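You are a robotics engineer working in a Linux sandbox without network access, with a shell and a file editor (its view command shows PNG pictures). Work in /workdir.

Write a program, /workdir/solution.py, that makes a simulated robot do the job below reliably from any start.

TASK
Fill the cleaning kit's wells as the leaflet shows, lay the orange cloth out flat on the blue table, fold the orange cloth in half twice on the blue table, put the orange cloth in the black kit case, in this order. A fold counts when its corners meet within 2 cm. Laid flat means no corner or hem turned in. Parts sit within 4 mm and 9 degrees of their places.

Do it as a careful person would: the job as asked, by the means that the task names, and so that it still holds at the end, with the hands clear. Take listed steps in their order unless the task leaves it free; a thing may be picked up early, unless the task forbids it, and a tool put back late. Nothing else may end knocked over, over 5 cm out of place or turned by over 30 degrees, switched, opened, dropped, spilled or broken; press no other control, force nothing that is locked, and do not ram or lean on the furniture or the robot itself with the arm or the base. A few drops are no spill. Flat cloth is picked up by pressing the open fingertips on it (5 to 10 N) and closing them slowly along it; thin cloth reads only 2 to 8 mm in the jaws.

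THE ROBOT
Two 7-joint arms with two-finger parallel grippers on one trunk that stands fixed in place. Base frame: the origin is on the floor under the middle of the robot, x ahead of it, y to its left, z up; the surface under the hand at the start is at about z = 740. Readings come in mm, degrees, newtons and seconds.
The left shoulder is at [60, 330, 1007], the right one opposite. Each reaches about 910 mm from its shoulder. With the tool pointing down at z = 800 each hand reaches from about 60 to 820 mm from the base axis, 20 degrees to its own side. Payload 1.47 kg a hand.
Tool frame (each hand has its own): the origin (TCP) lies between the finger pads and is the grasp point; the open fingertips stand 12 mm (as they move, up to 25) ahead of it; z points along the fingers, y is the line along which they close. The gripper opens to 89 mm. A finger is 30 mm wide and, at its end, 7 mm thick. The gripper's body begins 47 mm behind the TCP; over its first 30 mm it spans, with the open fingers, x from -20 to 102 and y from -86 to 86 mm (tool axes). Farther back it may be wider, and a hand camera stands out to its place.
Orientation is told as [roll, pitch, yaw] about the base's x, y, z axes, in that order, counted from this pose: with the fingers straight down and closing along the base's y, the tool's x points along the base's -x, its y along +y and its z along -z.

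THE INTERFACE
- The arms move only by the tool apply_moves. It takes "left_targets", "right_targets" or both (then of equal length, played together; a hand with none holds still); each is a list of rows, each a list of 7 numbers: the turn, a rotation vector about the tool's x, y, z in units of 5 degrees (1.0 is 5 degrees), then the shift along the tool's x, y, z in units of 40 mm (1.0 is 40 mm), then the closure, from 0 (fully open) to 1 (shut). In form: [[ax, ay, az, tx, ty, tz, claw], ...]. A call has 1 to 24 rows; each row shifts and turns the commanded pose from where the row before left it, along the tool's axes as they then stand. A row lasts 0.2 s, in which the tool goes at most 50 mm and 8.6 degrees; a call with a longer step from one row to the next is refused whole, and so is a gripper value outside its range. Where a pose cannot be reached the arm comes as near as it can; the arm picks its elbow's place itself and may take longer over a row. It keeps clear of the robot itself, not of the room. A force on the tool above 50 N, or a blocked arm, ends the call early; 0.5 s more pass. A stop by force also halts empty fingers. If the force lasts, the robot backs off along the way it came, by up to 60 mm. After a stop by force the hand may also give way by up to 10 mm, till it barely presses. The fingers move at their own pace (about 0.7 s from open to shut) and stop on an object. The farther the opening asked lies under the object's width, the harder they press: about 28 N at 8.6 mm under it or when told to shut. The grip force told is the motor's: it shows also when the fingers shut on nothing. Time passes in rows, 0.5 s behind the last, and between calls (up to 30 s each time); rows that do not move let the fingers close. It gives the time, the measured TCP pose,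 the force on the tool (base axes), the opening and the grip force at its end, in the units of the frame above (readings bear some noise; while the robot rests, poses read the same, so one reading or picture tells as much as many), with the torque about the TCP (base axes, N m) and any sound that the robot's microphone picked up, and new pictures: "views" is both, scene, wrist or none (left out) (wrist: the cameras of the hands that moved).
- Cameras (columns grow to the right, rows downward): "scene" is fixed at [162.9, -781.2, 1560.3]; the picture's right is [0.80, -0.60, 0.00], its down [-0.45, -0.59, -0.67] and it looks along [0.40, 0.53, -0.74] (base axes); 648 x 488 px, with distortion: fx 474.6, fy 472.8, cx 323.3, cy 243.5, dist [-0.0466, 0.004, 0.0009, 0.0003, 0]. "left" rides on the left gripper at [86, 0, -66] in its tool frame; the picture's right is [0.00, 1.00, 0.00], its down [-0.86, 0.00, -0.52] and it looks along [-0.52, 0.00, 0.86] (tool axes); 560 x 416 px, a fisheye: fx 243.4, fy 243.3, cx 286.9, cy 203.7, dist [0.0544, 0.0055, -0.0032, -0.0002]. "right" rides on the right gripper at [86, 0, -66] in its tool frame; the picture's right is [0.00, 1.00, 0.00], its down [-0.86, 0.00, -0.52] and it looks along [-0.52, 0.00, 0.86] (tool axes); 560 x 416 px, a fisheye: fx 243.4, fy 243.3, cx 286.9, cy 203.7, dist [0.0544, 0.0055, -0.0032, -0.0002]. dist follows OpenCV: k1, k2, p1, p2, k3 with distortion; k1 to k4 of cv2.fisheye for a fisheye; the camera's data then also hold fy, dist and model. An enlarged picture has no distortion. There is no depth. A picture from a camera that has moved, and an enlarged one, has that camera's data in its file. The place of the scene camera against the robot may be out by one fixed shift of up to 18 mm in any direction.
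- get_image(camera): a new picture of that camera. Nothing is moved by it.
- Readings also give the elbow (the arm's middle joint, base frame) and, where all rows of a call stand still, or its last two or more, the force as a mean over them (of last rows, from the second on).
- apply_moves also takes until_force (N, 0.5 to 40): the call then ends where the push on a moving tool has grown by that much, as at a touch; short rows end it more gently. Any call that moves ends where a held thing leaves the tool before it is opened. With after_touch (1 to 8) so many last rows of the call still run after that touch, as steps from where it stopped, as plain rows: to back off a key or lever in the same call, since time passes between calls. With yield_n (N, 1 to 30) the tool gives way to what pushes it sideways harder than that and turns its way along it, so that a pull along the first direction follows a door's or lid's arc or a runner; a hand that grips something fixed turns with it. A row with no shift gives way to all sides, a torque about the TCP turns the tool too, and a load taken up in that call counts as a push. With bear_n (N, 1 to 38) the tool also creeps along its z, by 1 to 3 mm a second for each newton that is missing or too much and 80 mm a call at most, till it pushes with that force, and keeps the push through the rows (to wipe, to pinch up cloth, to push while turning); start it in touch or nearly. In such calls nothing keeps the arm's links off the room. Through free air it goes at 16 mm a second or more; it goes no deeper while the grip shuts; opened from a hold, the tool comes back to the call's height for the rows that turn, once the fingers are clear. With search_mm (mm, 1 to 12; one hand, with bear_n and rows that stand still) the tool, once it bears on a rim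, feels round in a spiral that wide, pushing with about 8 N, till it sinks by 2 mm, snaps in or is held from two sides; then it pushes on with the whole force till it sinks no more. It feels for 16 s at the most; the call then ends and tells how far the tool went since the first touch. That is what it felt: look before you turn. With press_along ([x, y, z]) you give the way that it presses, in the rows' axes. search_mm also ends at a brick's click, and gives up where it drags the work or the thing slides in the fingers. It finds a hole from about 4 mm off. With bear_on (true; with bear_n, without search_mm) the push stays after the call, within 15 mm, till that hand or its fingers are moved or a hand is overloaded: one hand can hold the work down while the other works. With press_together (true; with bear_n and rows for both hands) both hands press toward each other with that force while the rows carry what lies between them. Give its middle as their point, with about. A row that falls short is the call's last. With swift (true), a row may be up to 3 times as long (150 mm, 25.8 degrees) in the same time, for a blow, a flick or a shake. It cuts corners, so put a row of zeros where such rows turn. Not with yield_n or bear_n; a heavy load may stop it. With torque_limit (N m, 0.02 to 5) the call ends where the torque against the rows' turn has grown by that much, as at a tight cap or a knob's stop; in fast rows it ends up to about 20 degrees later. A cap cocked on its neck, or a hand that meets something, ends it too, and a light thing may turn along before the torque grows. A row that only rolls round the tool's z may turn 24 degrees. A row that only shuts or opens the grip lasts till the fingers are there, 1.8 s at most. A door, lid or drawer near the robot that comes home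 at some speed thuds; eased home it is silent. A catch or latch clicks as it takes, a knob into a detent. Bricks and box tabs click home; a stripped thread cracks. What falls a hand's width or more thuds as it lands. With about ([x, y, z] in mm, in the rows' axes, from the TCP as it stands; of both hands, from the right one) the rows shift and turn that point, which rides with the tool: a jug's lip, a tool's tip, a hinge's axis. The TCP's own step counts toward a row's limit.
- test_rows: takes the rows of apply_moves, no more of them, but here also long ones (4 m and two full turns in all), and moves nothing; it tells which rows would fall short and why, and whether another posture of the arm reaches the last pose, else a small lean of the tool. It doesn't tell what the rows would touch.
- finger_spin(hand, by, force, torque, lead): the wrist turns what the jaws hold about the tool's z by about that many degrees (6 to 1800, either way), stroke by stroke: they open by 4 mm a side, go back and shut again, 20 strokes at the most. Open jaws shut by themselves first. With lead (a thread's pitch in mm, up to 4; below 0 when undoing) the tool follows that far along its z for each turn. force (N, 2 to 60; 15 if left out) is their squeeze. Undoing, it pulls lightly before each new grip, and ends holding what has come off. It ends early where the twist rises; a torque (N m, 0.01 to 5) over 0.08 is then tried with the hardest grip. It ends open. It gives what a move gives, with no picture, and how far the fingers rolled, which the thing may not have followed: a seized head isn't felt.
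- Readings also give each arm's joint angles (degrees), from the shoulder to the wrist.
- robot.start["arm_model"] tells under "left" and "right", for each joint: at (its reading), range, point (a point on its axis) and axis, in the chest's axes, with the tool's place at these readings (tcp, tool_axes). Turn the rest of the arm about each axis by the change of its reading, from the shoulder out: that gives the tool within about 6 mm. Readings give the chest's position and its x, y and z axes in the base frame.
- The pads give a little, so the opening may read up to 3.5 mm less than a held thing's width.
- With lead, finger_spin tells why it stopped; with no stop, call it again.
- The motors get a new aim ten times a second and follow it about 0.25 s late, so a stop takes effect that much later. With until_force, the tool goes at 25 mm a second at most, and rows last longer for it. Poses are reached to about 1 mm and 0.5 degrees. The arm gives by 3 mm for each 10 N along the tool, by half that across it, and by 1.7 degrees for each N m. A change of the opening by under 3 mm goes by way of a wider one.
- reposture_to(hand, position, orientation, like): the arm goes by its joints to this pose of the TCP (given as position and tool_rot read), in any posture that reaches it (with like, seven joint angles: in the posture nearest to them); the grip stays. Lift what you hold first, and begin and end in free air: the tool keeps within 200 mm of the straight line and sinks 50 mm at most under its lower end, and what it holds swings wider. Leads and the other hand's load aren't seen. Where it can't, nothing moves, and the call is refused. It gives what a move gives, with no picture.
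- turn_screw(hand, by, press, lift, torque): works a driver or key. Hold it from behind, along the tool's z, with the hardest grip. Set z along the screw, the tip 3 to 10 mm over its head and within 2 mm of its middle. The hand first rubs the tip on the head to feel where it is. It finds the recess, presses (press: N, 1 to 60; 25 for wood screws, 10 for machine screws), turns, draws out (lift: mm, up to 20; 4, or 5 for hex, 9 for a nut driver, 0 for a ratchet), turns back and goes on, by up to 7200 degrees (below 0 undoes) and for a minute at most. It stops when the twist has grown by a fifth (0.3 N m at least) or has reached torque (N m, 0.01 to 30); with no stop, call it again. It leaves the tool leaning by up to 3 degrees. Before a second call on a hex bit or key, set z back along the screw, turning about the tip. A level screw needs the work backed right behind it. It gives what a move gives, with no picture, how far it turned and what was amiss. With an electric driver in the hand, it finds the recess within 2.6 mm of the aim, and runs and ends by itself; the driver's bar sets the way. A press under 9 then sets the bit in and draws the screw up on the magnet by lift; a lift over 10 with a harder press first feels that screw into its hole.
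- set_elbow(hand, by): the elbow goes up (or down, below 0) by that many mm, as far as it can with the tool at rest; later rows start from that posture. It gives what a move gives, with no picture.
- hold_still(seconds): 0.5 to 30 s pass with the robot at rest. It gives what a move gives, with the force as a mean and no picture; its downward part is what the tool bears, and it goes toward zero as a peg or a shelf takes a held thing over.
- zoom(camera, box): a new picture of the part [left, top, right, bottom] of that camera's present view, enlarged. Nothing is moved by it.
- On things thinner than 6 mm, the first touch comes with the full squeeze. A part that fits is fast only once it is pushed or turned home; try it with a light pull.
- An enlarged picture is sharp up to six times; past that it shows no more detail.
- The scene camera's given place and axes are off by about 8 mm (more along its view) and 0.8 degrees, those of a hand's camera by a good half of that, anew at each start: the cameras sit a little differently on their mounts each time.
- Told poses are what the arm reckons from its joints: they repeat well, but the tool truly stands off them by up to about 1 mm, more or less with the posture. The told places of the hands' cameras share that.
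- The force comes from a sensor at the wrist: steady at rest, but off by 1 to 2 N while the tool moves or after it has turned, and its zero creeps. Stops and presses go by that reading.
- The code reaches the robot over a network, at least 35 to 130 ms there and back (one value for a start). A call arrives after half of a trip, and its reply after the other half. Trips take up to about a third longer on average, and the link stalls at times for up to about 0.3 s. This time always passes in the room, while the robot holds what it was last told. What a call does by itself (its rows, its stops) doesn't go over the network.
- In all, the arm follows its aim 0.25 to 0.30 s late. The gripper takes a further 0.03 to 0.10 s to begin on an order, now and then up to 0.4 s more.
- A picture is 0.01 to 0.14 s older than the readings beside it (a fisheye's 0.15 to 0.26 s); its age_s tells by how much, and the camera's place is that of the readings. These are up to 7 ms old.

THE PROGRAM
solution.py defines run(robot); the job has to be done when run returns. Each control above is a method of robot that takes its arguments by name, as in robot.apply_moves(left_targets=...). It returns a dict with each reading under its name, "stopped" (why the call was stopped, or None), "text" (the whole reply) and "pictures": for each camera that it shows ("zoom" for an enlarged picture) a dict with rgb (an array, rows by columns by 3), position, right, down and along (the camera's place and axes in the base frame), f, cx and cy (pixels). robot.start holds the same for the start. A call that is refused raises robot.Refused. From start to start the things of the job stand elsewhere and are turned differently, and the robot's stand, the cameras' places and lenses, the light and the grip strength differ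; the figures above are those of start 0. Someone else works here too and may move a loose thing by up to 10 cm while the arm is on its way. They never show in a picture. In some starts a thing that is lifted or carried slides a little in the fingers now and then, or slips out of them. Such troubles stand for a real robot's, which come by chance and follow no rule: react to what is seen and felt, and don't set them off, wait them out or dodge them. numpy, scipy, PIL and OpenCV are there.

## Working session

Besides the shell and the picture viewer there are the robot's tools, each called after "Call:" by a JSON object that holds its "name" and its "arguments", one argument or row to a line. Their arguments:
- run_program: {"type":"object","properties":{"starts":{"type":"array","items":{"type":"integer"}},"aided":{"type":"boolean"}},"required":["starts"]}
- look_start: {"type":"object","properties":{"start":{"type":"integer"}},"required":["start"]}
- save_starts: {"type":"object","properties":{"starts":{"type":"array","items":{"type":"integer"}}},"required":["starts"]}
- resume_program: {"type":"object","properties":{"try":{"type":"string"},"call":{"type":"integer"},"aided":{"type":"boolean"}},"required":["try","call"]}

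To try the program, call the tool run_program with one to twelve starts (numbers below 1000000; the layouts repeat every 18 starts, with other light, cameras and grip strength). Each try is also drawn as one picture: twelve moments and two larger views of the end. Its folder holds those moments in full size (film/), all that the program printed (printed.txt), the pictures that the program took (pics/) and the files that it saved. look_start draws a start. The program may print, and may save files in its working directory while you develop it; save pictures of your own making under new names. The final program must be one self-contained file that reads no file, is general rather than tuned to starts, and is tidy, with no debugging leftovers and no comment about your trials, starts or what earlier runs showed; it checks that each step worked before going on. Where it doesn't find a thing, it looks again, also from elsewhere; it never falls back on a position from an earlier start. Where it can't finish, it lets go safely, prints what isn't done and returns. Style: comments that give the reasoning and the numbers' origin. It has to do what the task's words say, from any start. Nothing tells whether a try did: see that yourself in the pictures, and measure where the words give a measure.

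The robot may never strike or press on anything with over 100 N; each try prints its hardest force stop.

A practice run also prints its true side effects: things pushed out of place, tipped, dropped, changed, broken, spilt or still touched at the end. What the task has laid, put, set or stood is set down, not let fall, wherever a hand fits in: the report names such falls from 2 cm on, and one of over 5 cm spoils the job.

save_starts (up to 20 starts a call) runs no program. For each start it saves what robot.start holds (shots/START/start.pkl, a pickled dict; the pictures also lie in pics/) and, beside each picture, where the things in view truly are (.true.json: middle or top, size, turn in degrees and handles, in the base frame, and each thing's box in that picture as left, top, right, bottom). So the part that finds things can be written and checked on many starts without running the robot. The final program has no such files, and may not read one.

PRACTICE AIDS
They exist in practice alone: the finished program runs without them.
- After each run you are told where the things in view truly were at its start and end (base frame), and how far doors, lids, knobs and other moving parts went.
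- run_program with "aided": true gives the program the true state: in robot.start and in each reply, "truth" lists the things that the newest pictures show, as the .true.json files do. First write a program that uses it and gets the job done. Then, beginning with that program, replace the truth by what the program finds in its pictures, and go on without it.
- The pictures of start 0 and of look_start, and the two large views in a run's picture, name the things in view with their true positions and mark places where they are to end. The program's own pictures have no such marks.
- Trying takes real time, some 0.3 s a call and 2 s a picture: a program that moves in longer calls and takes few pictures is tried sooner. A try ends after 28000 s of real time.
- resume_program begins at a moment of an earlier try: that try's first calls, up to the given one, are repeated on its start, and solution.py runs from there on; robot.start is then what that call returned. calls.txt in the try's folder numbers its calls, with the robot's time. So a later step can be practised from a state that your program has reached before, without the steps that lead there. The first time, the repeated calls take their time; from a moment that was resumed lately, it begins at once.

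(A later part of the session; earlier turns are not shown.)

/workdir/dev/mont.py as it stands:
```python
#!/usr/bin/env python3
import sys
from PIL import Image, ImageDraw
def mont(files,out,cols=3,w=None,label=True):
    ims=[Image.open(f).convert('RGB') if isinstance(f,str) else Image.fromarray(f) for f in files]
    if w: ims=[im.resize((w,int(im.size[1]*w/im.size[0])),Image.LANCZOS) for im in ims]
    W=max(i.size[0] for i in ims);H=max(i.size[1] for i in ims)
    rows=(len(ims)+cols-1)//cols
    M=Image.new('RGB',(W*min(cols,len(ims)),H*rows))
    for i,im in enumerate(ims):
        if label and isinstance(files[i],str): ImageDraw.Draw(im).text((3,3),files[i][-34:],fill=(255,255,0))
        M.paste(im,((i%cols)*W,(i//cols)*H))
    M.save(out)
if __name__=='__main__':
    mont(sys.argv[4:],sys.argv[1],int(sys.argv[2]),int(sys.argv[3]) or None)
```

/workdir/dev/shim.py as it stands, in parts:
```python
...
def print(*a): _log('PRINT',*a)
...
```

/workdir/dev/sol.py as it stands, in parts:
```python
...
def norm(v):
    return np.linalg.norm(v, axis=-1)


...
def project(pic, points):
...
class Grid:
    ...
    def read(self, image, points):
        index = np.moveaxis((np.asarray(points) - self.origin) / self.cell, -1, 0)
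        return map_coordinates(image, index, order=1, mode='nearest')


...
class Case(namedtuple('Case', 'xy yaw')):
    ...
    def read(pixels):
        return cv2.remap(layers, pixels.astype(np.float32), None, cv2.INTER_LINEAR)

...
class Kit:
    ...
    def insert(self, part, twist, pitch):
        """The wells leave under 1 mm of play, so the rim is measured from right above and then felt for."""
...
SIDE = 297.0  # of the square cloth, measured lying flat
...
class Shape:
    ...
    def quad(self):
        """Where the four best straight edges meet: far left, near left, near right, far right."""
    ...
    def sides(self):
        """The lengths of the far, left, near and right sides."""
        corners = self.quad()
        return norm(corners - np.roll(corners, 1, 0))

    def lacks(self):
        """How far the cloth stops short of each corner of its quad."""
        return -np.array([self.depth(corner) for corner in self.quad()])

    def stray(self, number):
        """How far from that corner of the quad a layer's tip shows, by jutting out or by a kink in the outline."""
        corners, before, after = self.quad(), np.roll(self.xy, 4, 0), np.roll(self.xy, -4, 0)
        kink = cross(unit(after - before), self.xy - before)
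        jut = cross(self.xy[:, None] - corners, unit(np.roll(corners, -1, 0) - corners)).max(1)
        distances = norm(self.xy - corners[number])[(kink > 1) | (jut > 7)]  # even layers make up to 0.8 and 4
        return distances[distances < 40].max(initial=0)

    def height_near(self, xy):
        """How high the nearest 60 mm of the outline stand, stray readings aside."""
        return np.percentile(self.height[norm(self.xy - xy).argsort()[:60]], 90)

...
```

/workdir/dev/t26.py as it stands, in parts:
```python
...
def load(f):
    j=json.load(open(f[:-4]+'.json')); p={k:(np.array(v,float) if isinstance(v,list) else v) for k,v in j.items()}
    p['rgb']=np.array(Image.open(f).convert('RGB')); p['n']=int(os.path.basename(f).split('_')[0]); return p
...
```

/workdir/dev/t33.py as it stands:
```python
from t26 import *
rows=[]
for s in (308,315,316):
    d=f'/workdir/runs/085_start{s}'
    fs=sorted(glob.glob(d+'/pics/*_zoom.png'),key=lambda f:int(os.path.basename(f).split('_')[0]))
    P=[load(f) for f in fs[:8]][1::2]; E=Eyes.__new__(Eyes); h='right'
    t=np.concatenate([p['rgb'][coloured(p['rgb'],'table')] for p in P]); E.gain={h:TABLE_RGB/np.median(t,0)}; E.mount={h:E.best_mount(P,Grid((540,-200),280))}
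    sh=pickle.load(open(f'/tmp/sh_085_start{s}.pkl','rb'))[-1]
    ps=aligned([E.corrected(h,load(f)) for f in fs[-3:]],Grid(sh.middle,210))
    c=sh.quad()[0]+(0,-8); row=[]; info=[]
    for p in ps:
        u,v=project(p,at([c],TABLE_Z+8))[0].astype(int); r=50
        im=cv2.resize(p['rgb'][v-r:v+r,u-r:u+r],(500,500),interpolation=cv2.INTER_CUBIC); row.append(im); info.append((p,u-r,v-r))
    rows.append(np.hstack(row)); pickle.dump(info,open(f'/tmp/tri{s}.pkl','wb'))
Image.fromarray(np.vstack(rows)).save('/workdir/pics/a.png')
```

```bash
cd /workdir; files=""; for s in $(seq 318 327); do f=$(ls runs/087_start$s/pics/*.png | sort -t/ -k4 -n | tail -3 | head -1); files="$files $f"; done; python3 dev/mont.py pics/a.png 4 480 $files $(ls runs/087_start318/pics/*.png | tail -2); cd dev; python3 t26.py 087; python3 - <<'E'
from sol import *
import pickle,glob
K={318:[[470,-140,749],[468,-146,753],[468,-139,747],[473,-138,748]],
319:[[411,-187,745],[415,-193,750],[421,-188,748],[410,-188,747]],
320:[[414,-136,749],[417,-137,750],[415,-141,751],[412,-138,745]],
321:[[371,-135,748],[369,-139,757],[365,-135,745],[368,-135,747]],
322:[[366,-187,748],[366,-191,753],[357,-186,745],[358,-187,747]],
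323:[[359,-192,751],[361,-189,745],[361,-188,746],[364,-184,749]],
324:[[411,-140,745],[418,-140,747],[409,-140,749],[409,-144,751]],
325:[[361,-136,746],[359,-139,745],[363,-139,751],[361,-135,750]],
326:[[416,-84,745],[418,-85,749],[416,-88,750],[413,-92,750]],
327:[[414,-188,745],[419,-192,749],[422,-188,748],[414,-187,747]]}
fl=[]
for f in sorted(glob.glob('/tmp/sh_087*')):
    S=pickle.load(open(f,'rb')); s=S[-1]; n=int(f[-7:-4]); k=np.array(K[n])
    print(n,'own %.1f'%norm(k[:,None]-k).max(),'ruck',round(s.height_near(s.quad()[:2].mean(0))),'stray',round(s.stray(0)),round(s.stray(1)),'h0',round(s.height_near(s.quad()[0])),s.lacks().round(),s.sides().round())
    Q=[x for x in S[:-1] if x.area/SIDE**2<0.35]; fl.append(f'runs/087_start{n}/pics/{Q[0].n:03d}_zoom.png')
open('/tmp/fl','w').write(' '.join(fl))
E
cd ..; python3 dev/mont.py pics/b.png 5 380 $(cat /tmp/fl)
```

```text
[('087_start318', 7), ('087_start319', 6), ('087_start320', 6)]
318 own 10.7 ruck 9 stray 0 0 h0 22 [-0.  6.  2.  5.] [147. 151. 134. 147.]
319 own 11.0 ruck 8 stray 16 0 h0 20 [ 8. -0.  2.  2.] [149. 153. 150. 149.]
320 own 7.3 ruck 9 stray 7 0 h0 17 [6. 2. 5. 3.] [149. 152. 146. 149.]
321 own 13.3 ruck 6 stray 6 0 h0 19 [4. 1. 1. 3.] [148. 149. 147. 151.]
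322 own 13.0 ruck 10 stray 19 0 h0 10 [12.  2.  1.  2.] [152. 158. 145. 147.]
323 own 9.6 ruck 17 stray 0 0 h0 14 [1. 7. 4. 3.] [142. 151. 152. 151.]
324 own 10.6 ruck 11 stray 0 0 h0 23 [1. 4. 3. 5.] [144. 146. 150. 153.]
325 own 7.2 ruck 14 stray 0 0 h0 20 [4. 4. 2. 5.] [150. 150. 154. 153.]
326 own 9.9 ruck 6 stray 0 0 h0 15 [-0.  5.  4.  5.] [144. 151. 147. 154.]
327 own 8.5 ruck 10 stray 16 0 h0 13 [9. 1. 2. 3.] [149. 155. 147. 148.]
```

View /workdir/pics/a.png

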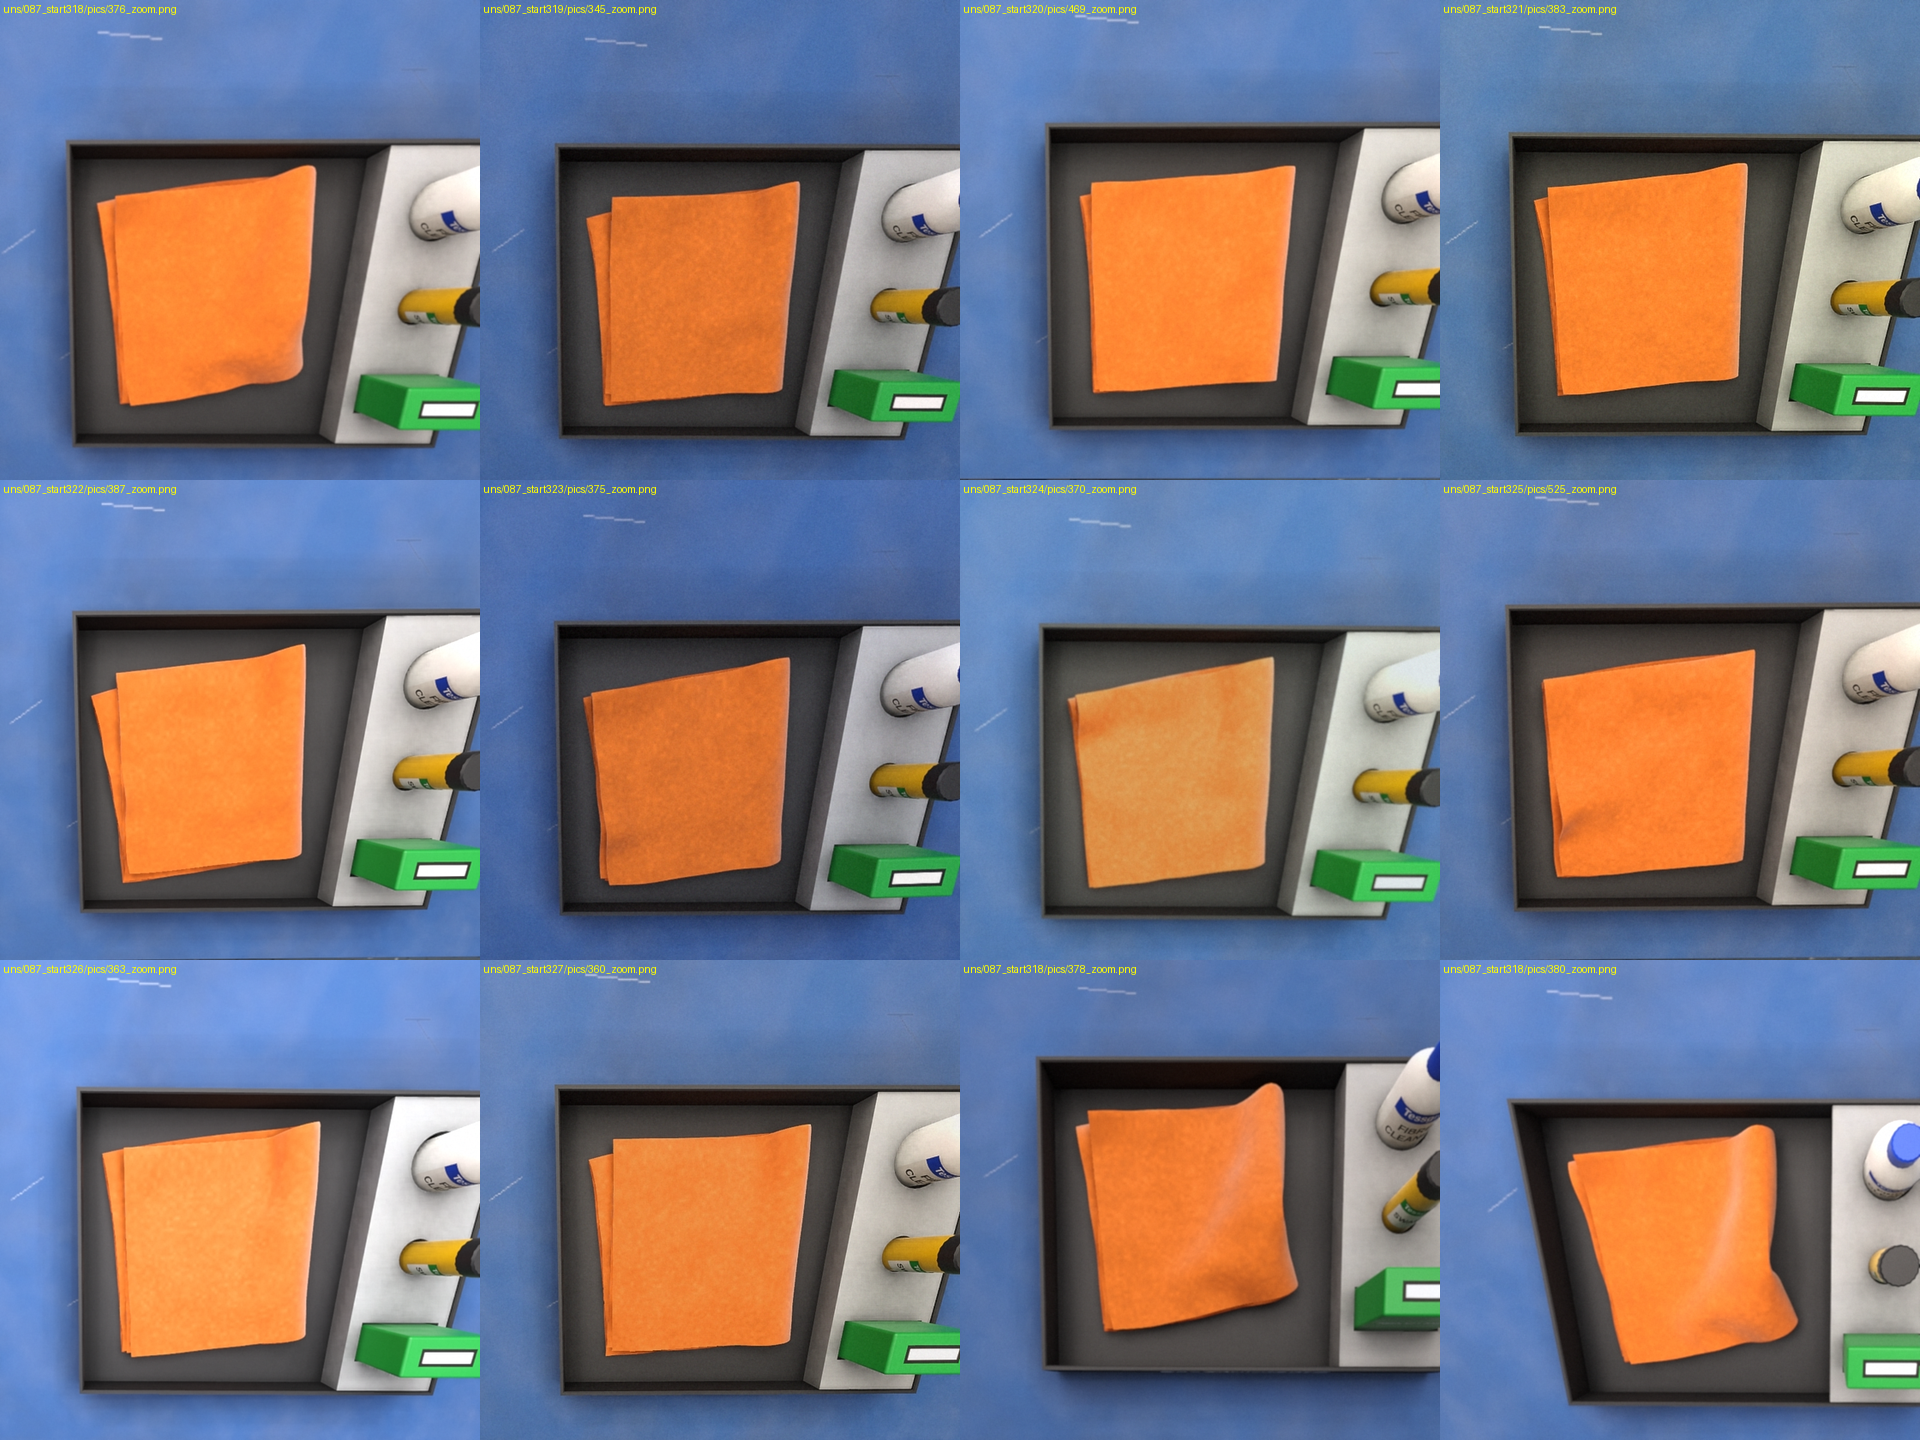

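View /workdir/pics/b.png

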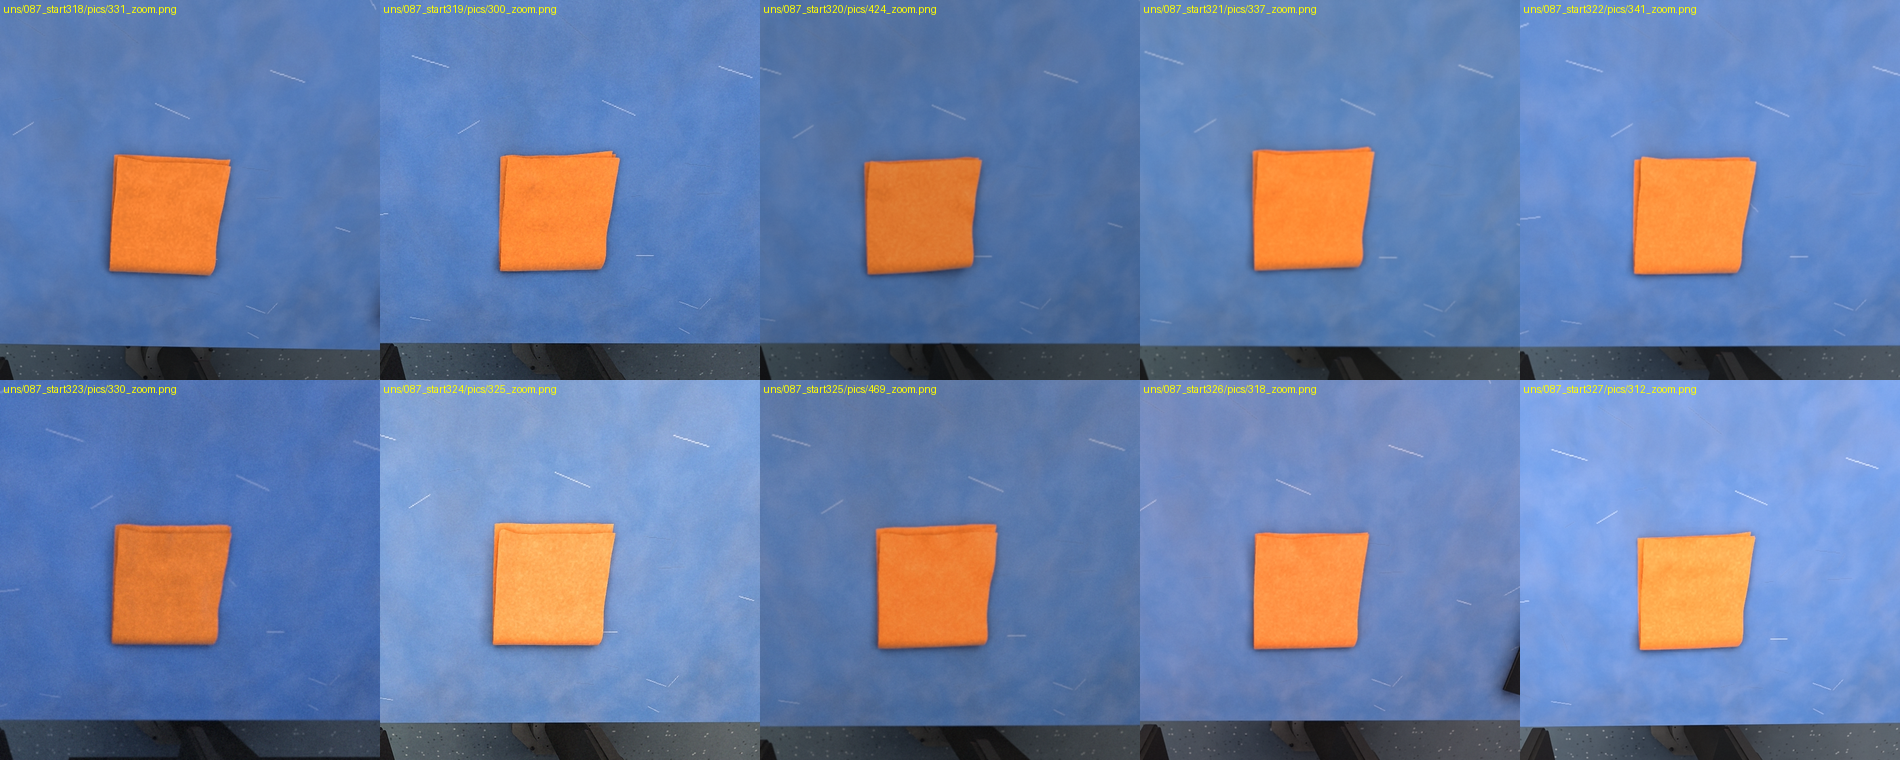

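```bash
cd /workdir/dev && sed -i 's/(308,315,316)/(319,322,327,318)/; s/085_/087_/g' t33.py && python3 t33.py; cd ..; cmp solution.py final_087.py && cmp solution.py runs/087_start327/solution.py && echo same; grep -n "open(\|pickle\|truth\|start [0-9]" solution.py
```

```text
same
```

View /workdir/pics/a.png

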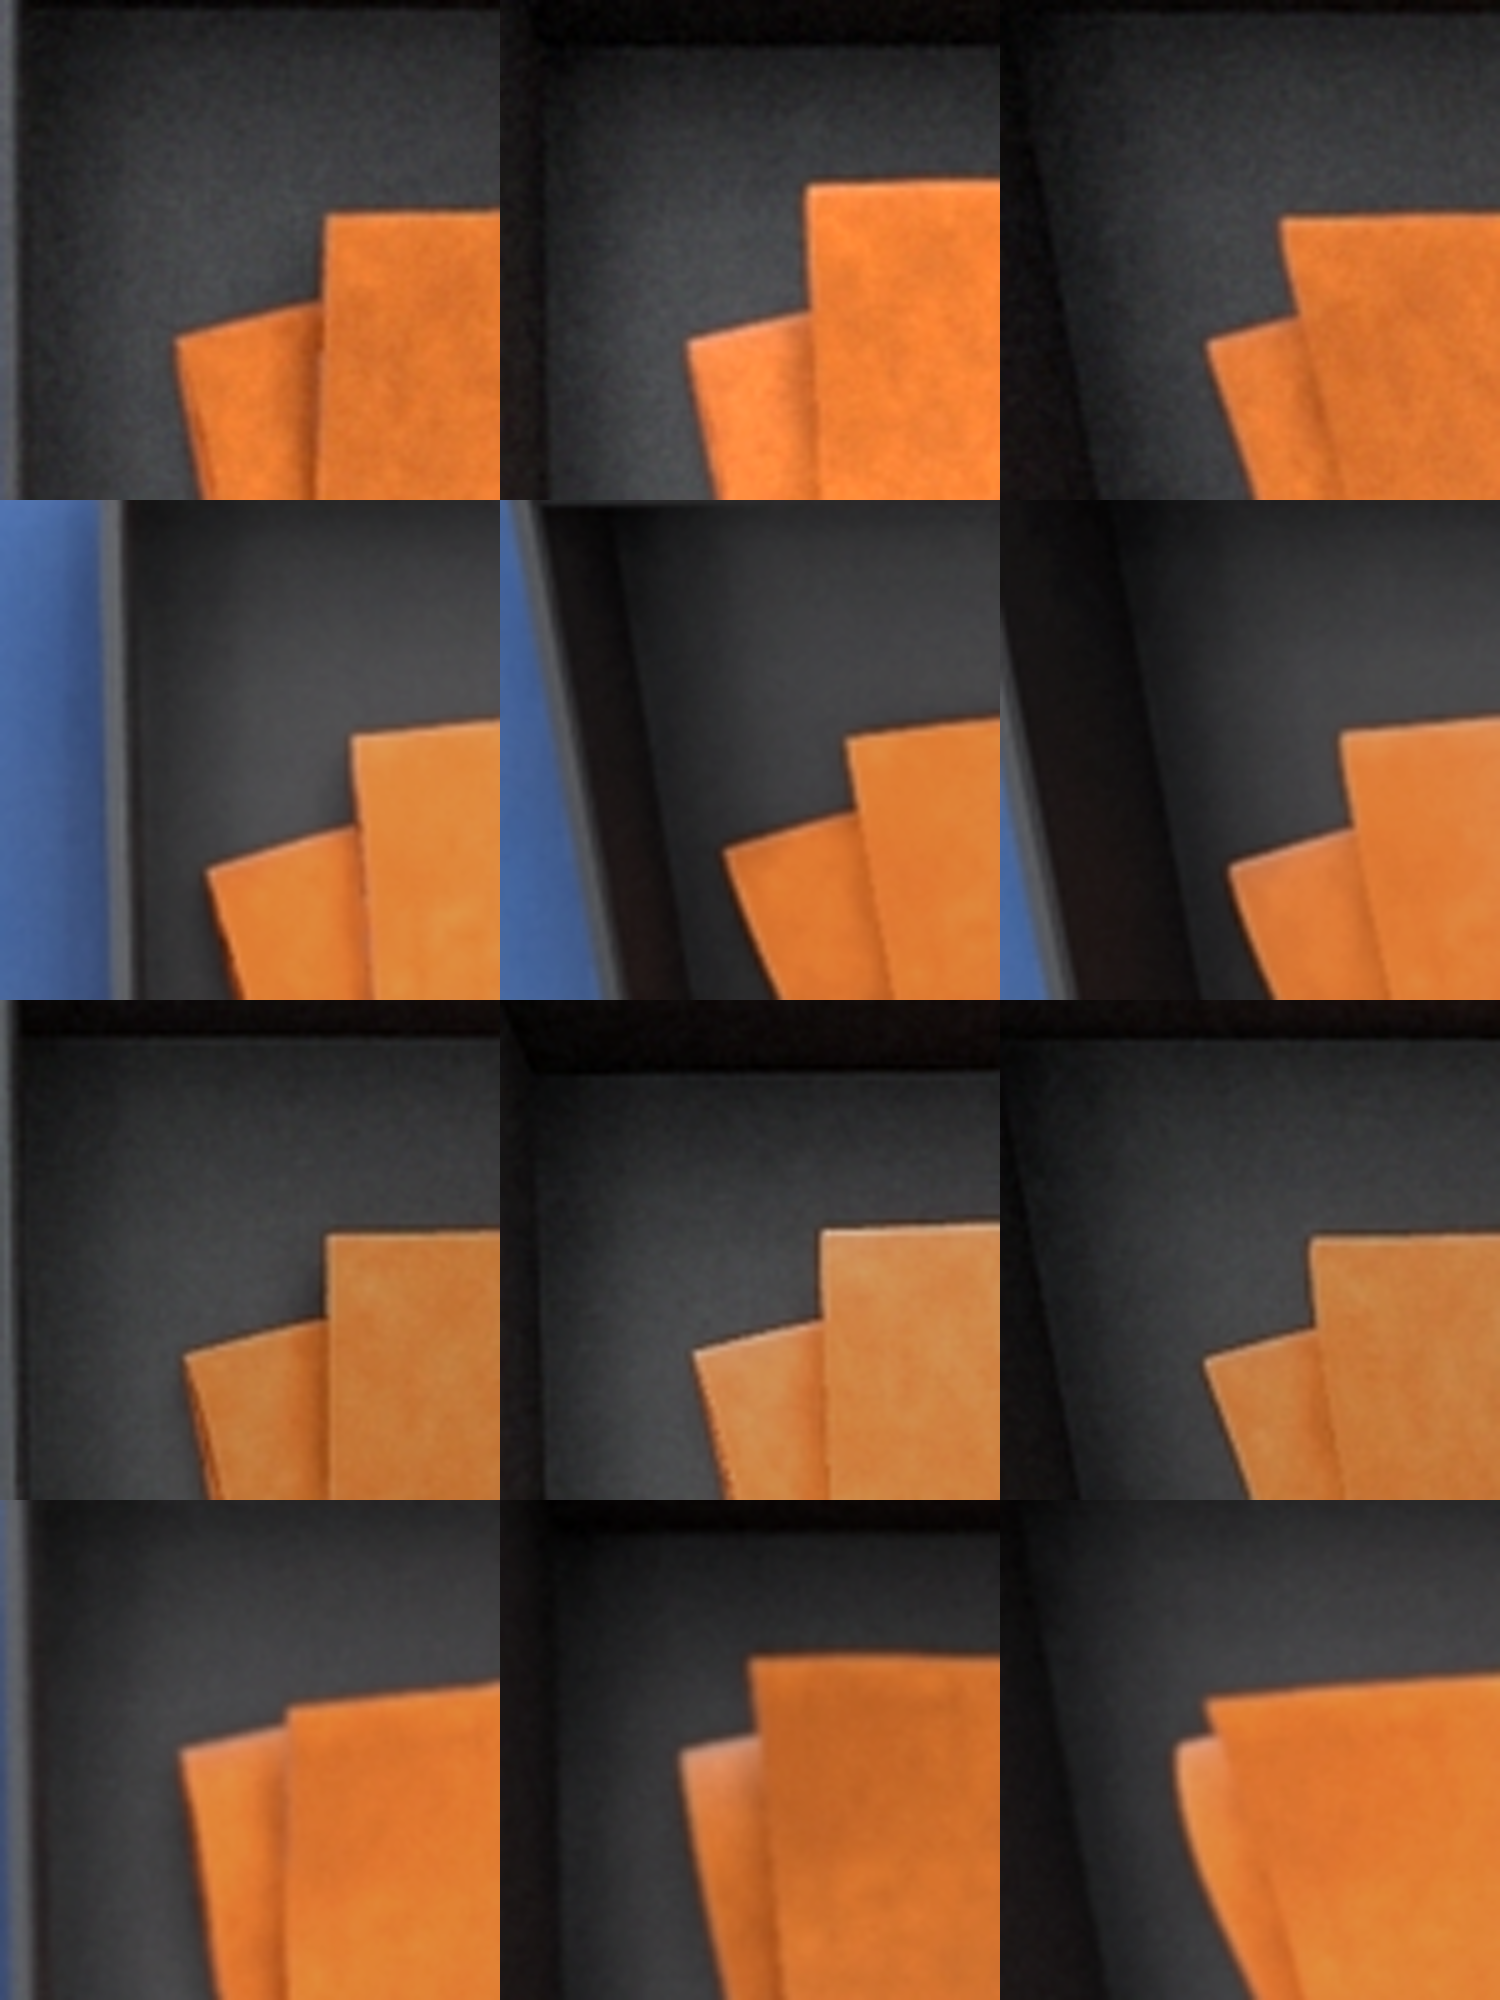

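```bash
cd /workdir; cmp solution.py final_087.py && echo same; wc -l solution.py; python -c "import ast;ast.parse(open('solution.py').read());print('parses')"; grep -nE "open\(|pickle|np\.load|imread|imwrite|truth" solution.py
cd /workdir/dev && cat > /tmp/tri_final.py <<'E'
import pickle, sys
sys.path.insert(0,'.')
import numpy as np
from scipy.optimize import least_squares
from sol import *
obs={319:([(175,340),(187,342),(206,344)],[(326,214),(307,186),(281,219)]),
322:([(206,371),(222,351),(228,367)],[(351,237),(345,239),(340,233)]),
327:([(184,356),(193,353),(203,361)],[(327,235),(321,231),(311,239)]),
318:([(180,252),(180,253),(176,248)],[(287,209),(249,160),(205,200)])}
for s,pair in obs.items():
    views=pickle.load(open(f'/tmp/tri{s}.pkl','rb'))
    pts=[]
    for o in pair:
        def res(x):
            return np.concatenate([project(p,x[None])[0]-(np.array(q)/5+(u,v)) for (p,u,v),q in zip(views,o)])
        p0=np.array(views[0][0]['position'],float); p0[2]=770
        r=least_squares(res,p0)
        pts.append(r.x); print(s,np.round(r.x,1),'rms px',round(float(np.sqrt(np.mean(r.fun**2))),2))
    d=pts[0]-pts[1]
    print('  ->',s,'3D',round(float(np.linalg.norm(d)),1),'level',round(float(np.linalg.norm(d[:2])),1))
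E
python /tmp/tri_final.py
```

```text
same
1745 solution.py
parses
319 [ 552.6 -172.2  745.3] rms px 0.24
319 [ 564.1 -190.3  757.3] rms px 0.28
  -> 319 3D 24.6 level 21.5
322 [ 498.1 -161.3  746. ] rms px 0.34
322 [ 512.1 -179.4  749. ] rms px 0.34
  -> 322 3D 23.1 level 22.9
327 [ 555.2 -171.7  747.6] rms px 0.53
327 [ 567.2 -188.4  750.8] rms px 0.54
  -> 327 3D 20.8 level 20.6
318 [ 613.8 -118.9  748.5] rms px 0.54
318 [ 615.4 -131.3  763. ] rms px 0.68
  -> 318 3D 19.1 level 12.5
```

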